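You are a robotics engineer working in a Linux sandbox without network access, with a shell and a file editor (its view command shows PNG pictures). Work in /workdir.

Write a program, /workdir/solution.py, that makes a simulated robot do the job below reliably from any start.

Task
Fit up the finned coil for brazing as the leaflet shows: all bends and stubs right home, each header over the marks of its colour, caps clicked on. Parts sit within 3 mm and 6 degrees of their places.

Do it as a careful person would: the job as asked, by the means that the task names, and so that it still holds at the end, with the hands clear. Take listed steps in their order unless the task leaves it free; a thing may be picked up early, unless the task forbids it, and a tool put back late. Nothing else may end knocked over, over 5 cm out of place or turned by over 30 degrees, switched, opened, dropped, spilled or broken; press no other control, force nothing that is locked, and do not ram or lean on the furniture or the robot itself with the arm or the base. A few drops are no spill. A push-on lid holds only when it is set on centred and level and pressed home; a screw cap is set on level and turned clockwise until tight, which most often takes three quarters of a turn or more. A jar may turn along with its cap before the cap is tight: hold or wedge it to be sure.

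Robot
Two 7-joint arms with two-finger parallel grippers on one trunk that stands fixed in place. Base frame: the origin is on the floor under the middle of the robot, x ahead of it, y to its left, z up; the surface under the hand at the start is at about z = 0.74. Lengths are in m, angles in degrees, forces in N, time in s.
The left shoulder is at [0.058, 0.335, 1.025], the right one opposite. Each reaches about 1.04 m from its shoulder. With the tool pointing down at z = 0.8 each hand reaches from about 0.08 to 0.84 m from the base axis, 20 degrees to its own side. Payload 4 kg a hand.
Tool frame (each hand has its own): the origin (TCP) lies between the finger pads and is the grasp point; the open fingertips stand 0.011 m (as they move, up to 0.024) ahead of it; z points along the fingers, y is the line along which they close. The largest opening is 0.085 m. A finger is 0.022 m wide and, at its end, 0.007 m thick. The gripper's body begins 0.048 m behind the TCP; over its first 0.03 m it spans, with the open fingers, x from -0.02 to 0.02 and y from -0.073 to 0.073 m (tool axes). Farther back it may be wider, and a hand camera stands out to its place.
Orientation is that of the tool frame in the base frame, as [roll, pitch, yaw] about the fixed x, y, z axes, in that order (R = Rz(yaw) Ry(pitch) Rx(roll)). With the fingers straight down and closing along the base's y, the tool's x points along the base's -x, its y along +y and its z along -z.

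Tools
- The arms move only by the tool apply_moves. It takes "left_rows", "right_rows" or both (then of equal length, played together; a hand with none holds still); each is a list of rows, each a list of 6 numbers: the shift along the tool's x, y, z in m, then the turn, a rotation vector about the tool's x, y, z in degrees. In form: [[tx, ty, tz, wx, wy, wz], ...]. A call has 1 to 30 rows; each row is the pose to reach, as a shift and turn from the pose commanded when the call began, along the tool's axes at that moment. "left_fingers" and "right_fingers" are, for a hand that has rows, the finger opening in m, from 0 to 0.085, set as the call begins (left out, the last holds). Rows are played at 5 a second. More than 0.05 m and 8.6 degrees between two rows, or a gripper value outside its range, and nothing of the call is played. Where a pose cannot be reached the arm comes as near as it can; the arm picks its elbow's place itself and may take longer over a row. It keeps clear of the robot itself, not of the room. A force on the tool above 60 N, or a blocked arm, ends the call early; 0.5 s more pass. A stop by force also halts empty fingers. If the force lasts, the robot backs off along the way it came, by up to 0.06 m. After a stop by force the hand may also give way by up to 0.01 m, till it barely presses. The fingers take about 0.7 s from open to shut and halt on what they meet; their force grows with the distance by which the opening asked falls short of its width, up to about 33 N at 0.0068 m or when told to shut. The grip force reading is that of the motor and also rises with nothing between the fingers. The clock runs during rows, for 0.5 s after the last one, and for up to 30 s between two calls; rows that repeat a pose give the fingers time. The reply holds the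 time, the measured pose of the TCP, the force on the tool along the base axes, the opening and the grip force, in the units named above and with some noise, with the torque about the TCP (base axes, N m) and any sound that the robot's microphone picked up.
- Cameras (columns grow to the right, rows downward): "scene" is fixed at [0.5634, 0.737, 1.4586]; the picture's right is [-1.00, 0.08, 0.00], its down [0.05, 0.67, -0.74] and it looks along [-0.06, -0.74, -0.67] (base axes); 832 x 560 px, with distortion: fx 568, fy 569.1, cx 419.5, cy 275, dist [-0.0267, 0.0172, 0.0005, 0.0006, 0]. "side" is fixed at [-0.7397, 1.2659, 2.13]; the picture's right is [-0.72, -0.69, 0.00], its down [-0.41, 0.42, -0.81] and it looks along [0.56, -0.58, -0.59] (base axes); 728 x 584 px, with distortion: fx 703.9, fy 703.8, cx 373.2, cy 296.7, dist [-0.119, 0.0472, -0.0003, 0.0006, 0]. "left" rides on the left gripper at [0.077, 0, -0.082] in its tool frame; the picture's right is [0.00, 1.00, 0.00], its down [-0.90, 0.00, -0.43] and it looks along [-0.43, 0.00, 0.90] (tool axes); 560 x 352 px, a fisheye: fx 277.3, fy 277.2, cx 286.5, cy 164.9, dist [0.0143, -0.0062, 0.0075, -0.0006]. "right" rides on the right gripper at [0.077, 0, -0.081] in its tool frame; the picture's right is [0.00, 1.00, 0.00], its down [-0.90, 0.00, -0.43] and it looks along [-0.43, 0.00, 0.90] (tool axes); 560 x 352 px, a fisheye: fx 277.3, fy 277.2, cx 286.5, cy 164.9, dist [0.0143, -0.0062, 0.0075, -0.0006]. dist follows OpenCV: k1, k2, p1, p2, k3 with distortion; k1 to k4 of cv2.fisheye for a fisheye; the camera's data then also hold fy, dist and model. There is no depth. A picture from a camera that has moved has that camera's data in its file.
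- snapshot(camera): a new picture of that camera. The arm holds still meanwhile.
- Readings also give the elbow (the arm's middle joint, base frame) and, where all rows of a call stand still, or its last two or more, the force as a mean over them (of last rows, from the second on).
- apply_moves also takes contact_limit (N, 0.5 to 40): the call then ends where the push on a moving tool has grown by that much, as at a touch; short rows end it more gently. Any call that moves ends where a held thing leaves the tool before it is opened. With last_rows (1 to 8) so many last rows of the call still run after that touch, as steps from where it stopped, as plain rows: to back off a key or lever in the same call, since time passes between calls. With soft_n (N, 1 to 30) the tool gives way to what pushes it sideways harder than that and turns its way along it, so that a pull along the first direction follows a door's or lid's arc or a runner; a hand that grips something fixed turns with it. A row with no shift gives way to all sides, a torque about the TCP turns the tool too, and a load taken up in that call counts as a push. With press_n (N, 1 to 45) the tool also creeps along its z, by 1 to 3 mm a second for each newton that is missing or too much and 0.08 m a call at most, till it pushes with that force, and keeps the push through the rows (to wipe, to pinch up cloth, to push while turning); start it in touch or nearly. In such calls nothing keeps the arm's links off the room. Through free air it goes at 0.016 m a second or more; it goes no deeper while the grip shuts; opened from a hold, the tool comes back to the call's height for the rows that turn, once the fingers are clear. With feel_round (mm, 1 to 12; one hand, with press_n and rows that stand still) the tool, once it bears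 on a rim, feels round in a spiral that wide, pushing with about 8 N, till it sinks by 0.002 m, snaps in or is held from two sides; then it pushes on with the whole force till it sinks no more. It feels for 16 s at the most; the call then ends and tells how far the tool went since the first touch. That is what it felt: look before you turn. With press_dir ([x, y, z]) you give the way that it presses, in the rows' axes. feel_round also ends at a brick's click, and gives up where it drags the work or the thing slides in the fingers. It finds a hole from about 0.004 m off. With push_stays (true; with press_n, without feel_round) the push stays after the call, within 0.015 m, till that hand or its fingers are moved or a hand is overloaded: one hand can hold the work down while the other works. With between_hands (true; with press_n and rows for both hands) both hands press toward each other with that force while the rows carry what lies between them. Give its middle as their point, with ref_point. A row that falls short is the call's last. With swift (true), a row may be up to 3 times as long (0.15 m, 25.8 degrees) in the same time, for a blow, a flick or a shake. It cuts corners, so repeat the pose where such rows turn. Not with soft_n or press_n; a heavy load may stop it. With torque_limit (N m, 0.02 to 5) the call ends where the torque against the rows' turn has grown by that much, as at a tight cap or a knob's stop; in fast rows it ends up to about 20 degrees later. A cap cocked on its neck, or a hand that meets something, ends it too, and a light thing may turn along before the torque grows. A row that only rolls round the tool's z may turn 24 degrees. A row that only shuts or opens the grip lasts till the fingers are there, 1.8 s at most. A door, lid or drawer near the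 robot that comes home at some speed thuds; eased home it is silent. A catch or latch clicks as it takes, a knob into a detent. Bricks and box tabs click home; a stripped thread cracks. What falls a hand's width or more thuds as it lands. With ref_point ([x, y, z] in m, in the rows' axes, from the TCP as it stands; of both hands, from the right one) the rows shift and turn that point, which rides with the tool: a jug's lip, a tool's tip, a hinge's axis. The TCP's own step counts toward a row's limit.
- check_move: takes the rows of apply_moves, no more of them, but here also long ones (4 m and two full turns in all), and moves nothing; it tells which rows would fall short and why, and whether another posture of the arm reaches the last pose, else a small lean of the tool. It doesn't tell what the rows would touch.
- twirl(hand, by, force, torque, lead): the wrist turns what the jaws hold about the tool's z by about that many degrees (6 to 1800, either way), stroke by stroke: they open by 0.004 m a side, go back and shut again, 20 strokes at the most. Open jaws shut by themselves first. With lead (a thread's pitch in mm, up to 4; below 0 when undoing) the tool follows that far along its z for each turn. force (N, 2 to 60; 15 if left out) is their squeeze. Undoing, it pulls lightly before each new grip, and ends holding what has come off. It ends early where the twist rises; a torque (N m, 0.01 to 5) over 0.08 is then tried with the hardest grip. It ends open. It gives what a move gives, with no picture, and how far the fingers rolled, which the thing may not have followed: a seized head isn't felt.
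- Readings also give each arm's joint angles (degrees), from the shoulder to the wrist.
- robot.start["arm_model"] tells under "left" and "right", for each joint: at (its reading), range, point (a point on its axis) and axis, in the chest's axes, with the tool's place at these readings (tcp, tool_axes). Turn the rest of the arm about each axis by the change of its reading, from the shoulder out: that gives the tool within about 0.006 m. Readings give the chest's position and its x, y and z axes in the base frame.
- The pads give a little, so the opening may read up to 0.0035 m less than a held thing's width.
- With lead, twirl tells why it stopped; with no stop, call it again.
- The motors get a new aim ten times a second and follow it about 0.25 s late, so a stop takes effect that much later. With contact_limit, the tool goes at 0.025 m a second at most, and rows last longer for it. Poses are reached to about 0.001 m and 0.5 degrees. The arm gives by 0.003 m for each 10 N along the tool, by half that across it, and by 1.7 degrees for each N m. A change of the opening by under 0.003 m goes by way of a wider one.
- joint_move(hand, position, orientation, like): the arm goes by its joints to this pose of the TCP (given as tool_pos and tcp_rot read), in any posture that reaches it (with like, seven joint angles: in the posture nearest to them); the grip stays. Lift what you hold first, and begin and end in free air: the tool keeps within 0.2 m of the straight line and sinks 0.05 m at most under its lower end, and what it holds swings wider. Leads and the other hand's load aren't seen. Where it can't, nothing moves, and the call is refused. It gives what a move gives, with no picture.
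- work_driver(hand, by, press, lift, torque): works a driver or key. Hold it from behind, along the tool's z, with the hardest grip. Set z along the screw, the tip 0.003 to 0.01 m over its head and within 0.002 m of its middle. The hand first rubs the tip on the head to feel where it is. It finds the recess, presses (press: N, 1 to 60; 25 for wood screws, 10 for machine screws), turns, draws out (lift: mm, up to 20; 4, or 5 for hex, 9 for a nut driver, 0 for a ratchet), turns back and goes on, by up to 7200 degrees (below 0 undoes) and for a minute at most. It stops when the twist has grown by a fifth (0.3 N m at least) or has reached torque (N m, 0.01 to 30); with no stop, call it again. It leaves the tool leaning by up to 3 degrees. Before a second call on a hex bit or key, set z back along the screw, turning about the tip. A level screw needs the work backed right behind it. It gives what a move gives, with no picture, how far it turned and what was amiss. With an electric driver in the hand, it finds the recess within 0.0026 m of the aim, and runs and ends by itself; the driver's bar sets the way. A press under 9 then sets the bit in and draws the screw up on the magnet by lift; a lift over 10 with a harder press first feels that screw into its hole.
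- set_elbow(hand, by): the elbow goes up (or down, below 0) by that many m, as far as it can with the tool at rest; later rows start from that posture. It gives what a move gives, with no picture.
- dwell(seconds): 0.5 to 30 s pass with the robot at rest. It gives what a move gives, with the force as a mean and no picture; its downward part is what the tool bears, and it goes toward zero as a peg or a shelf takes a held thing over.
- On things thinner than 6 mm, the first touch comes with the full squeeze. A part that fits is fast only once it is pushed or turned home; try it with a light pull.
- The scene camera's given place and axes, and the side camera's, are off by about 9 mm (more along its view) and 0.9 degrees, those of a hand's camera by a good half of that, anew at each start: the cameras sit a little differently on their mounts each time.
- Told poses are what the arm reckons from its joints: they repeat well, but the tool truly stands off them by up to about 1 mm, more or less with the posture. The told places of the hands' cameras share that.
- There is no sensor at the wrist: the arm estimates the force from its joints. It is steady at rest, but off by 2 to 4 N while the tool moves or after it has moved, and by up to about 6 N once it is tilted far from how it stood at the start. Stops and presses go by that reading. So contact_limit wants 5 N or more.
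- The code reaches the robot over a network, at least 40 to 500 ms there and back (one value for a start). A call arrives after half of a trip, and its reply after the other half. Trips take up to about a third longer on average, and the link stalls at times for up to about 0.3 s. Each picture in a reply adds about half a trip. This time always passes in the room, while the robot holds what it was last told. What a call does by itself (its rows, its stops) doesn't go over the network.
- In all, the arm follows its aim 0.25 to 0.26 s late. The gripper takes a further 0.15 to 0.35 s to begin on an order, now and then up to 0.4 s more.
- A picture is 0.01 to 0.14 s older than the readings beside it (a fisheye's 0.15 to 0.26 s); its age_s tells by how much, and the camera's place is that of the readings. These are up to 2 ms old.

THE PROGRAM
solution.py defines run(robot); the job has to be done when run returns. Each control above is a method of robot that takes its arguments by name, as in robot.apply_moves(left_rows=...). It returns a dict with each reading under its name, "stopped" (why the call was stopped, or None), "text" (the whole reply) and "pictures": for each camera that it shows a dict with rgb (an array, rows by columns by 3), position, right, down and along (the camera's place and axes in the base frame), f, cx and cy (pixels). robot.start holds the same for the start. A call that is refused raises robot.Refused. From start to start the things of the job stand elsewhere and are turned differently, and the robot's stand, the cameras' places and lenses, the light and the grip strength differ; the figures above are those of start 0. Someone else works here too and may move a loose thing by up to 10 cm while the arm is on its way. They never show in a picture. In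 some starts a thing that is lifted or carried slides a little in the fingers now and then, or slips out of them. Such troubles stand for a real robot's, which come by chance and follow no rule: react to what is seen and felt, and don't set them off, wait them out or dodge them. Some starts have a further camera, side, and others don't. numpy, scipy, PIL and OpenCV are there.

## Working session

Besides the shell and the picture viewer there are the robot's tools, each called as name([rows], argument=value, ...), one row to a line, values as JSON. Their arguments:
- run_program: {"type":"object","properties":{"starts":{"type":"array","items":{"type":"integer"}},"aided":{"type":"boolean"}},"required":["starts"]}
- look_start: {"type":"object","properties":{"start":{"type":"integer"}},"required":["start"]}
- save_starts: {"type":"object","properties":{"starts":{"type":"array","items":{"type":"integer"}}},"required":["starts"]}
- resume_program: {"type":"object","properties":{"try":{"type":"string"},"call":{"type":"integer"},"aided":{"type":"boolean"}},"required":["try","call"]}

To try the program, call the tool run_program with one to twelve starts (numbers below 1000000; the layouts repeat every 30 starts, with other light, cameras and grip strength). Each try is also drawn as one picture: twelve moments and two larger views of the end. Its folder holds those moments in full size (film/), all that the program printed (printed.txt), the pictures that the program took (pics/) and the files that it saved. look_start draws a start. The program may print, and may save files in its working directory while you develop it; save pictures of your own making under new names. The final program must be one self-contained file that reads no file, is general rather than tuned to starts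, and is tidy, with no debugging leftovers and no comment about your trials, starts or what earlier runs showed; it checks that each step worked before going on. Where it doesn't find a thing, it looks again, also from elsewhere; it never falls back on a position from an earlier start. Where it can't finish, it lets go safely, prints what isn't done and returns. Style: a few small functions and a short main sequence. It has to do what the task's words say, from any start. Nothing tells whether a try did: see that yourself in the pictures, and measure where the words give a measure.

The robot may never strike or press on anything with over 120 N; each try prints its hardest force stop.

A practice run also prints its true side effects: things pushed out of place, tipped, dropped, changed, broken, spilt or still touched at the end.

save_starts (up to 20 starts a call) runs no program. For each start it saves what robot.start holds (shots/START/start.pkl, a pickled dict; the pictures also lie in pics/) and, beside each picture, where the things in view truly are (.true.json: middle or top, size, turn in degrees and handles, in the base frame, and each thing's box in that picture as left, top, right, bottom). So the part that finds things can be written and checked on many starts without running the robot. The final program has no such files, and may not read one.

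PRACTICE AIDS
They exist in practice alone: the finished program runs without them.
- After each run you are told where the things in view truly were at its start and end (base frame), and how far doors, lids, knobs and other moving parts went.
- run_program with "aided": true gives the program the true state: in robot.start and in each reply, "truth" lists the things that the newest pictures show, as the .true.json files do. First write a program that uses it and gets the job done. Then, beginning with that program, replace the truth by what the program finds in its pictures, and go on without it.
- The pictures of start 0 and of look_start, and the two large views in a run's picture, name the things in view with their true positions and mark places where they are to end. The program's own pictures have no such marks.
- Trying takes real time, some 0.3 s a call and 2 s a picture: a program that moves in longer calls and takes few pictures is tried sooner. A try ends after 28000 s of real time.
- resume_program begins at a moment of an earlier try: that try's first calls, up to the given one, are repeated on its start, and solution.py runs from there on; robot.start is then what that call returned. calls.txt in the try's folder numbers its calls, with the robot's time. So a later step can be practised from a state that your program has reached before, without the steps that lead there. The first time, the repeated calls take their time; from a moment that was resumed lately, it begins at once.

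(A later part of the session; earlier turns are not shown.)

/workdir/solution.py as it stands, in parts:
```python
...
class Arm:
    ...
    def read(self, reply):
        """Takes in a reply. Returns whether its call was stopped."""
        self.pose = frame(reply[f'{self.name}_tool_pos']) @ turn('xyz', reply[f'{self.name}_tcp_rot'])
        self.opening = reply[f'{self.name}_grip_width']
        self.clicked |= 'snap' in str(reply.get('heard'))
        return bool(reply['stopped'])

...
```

```bash
cd /workdir; ls -t tmp/*.png pics/*.png *.png 2>/dev/null | head -5; for r in runs/03[01]_*; do echo "$r $(md5sum < $r/solution.py | cut -c1-8): $(tail -1 $r/printed.txt | cut -c1-60) | troubles: $(grep -c 'Looking again' $r/printed.txt)"; done; cat runs/031_start139/printed.txt runs/031_start140/printed.txt; python3 -c "import ast;ast.parse(open('solution.py').read());print('parses')"; grep -nE "open\(|imwrite|pickle|truth" solution.py
```

```text
tmp/a.png
tmp/b.png
tmp/left.png
tmp/right.png
tmp/m4.png
runs/030_start130 2cd60880: All parts are home. | troubles: 0
runs/030_start131 2cd60880: All parts are home. | troubles: 0
runs/030_start132 2cd60880: All parts are home. | troubles: 0
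runs/030_start133 2cd60880: All parts are home. | troubles: 0
runs/030_start134 2cd60880: All parts are home. | troubles: 0
runs/030_start135 2cd60880: All parts are home. | troubles: 0
runs/031_start136 2cd60880: All parts are home. | troubles: 0
runs/031_start137 2cd60880: All parts are home. | troubles: 0
runs/031_start138 2cd60880: Not fitted: {'long bend': 1, 'short bend': 10, 'stub': 4, 'r | troubles: 12
runs/031_start139 2cd60880: All parts are home. | troubles: 2
runs/031_start140 2cd60880: All parts are home. | troubles: 1
runs/031_start141 2cd60880: All parts are home. | troubles: 0
Looking again: the right arm was held up, or lost its load
Looking again: the right arm was held up, or lost its load
All parts are home.
Looking again: the fingers missed the red cap
All parts are home.
parses
```

View /workdir/tmp/a.png

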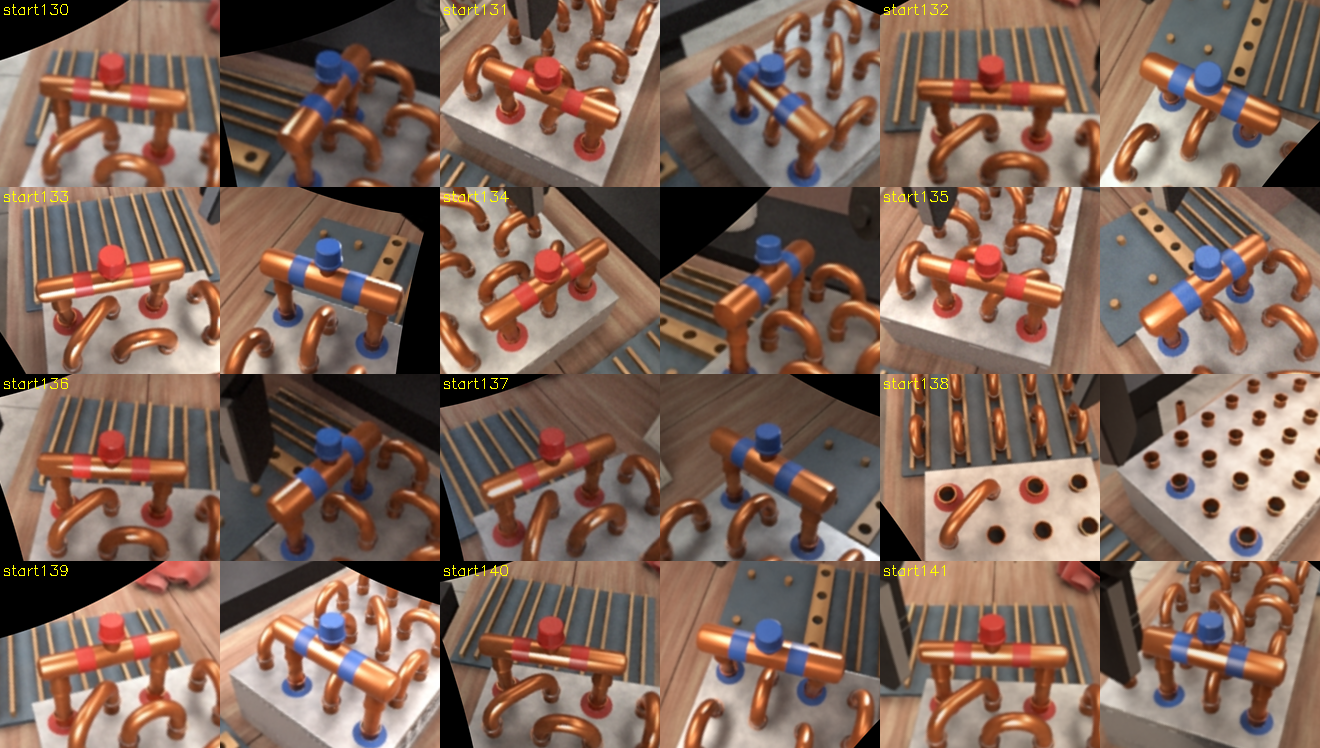

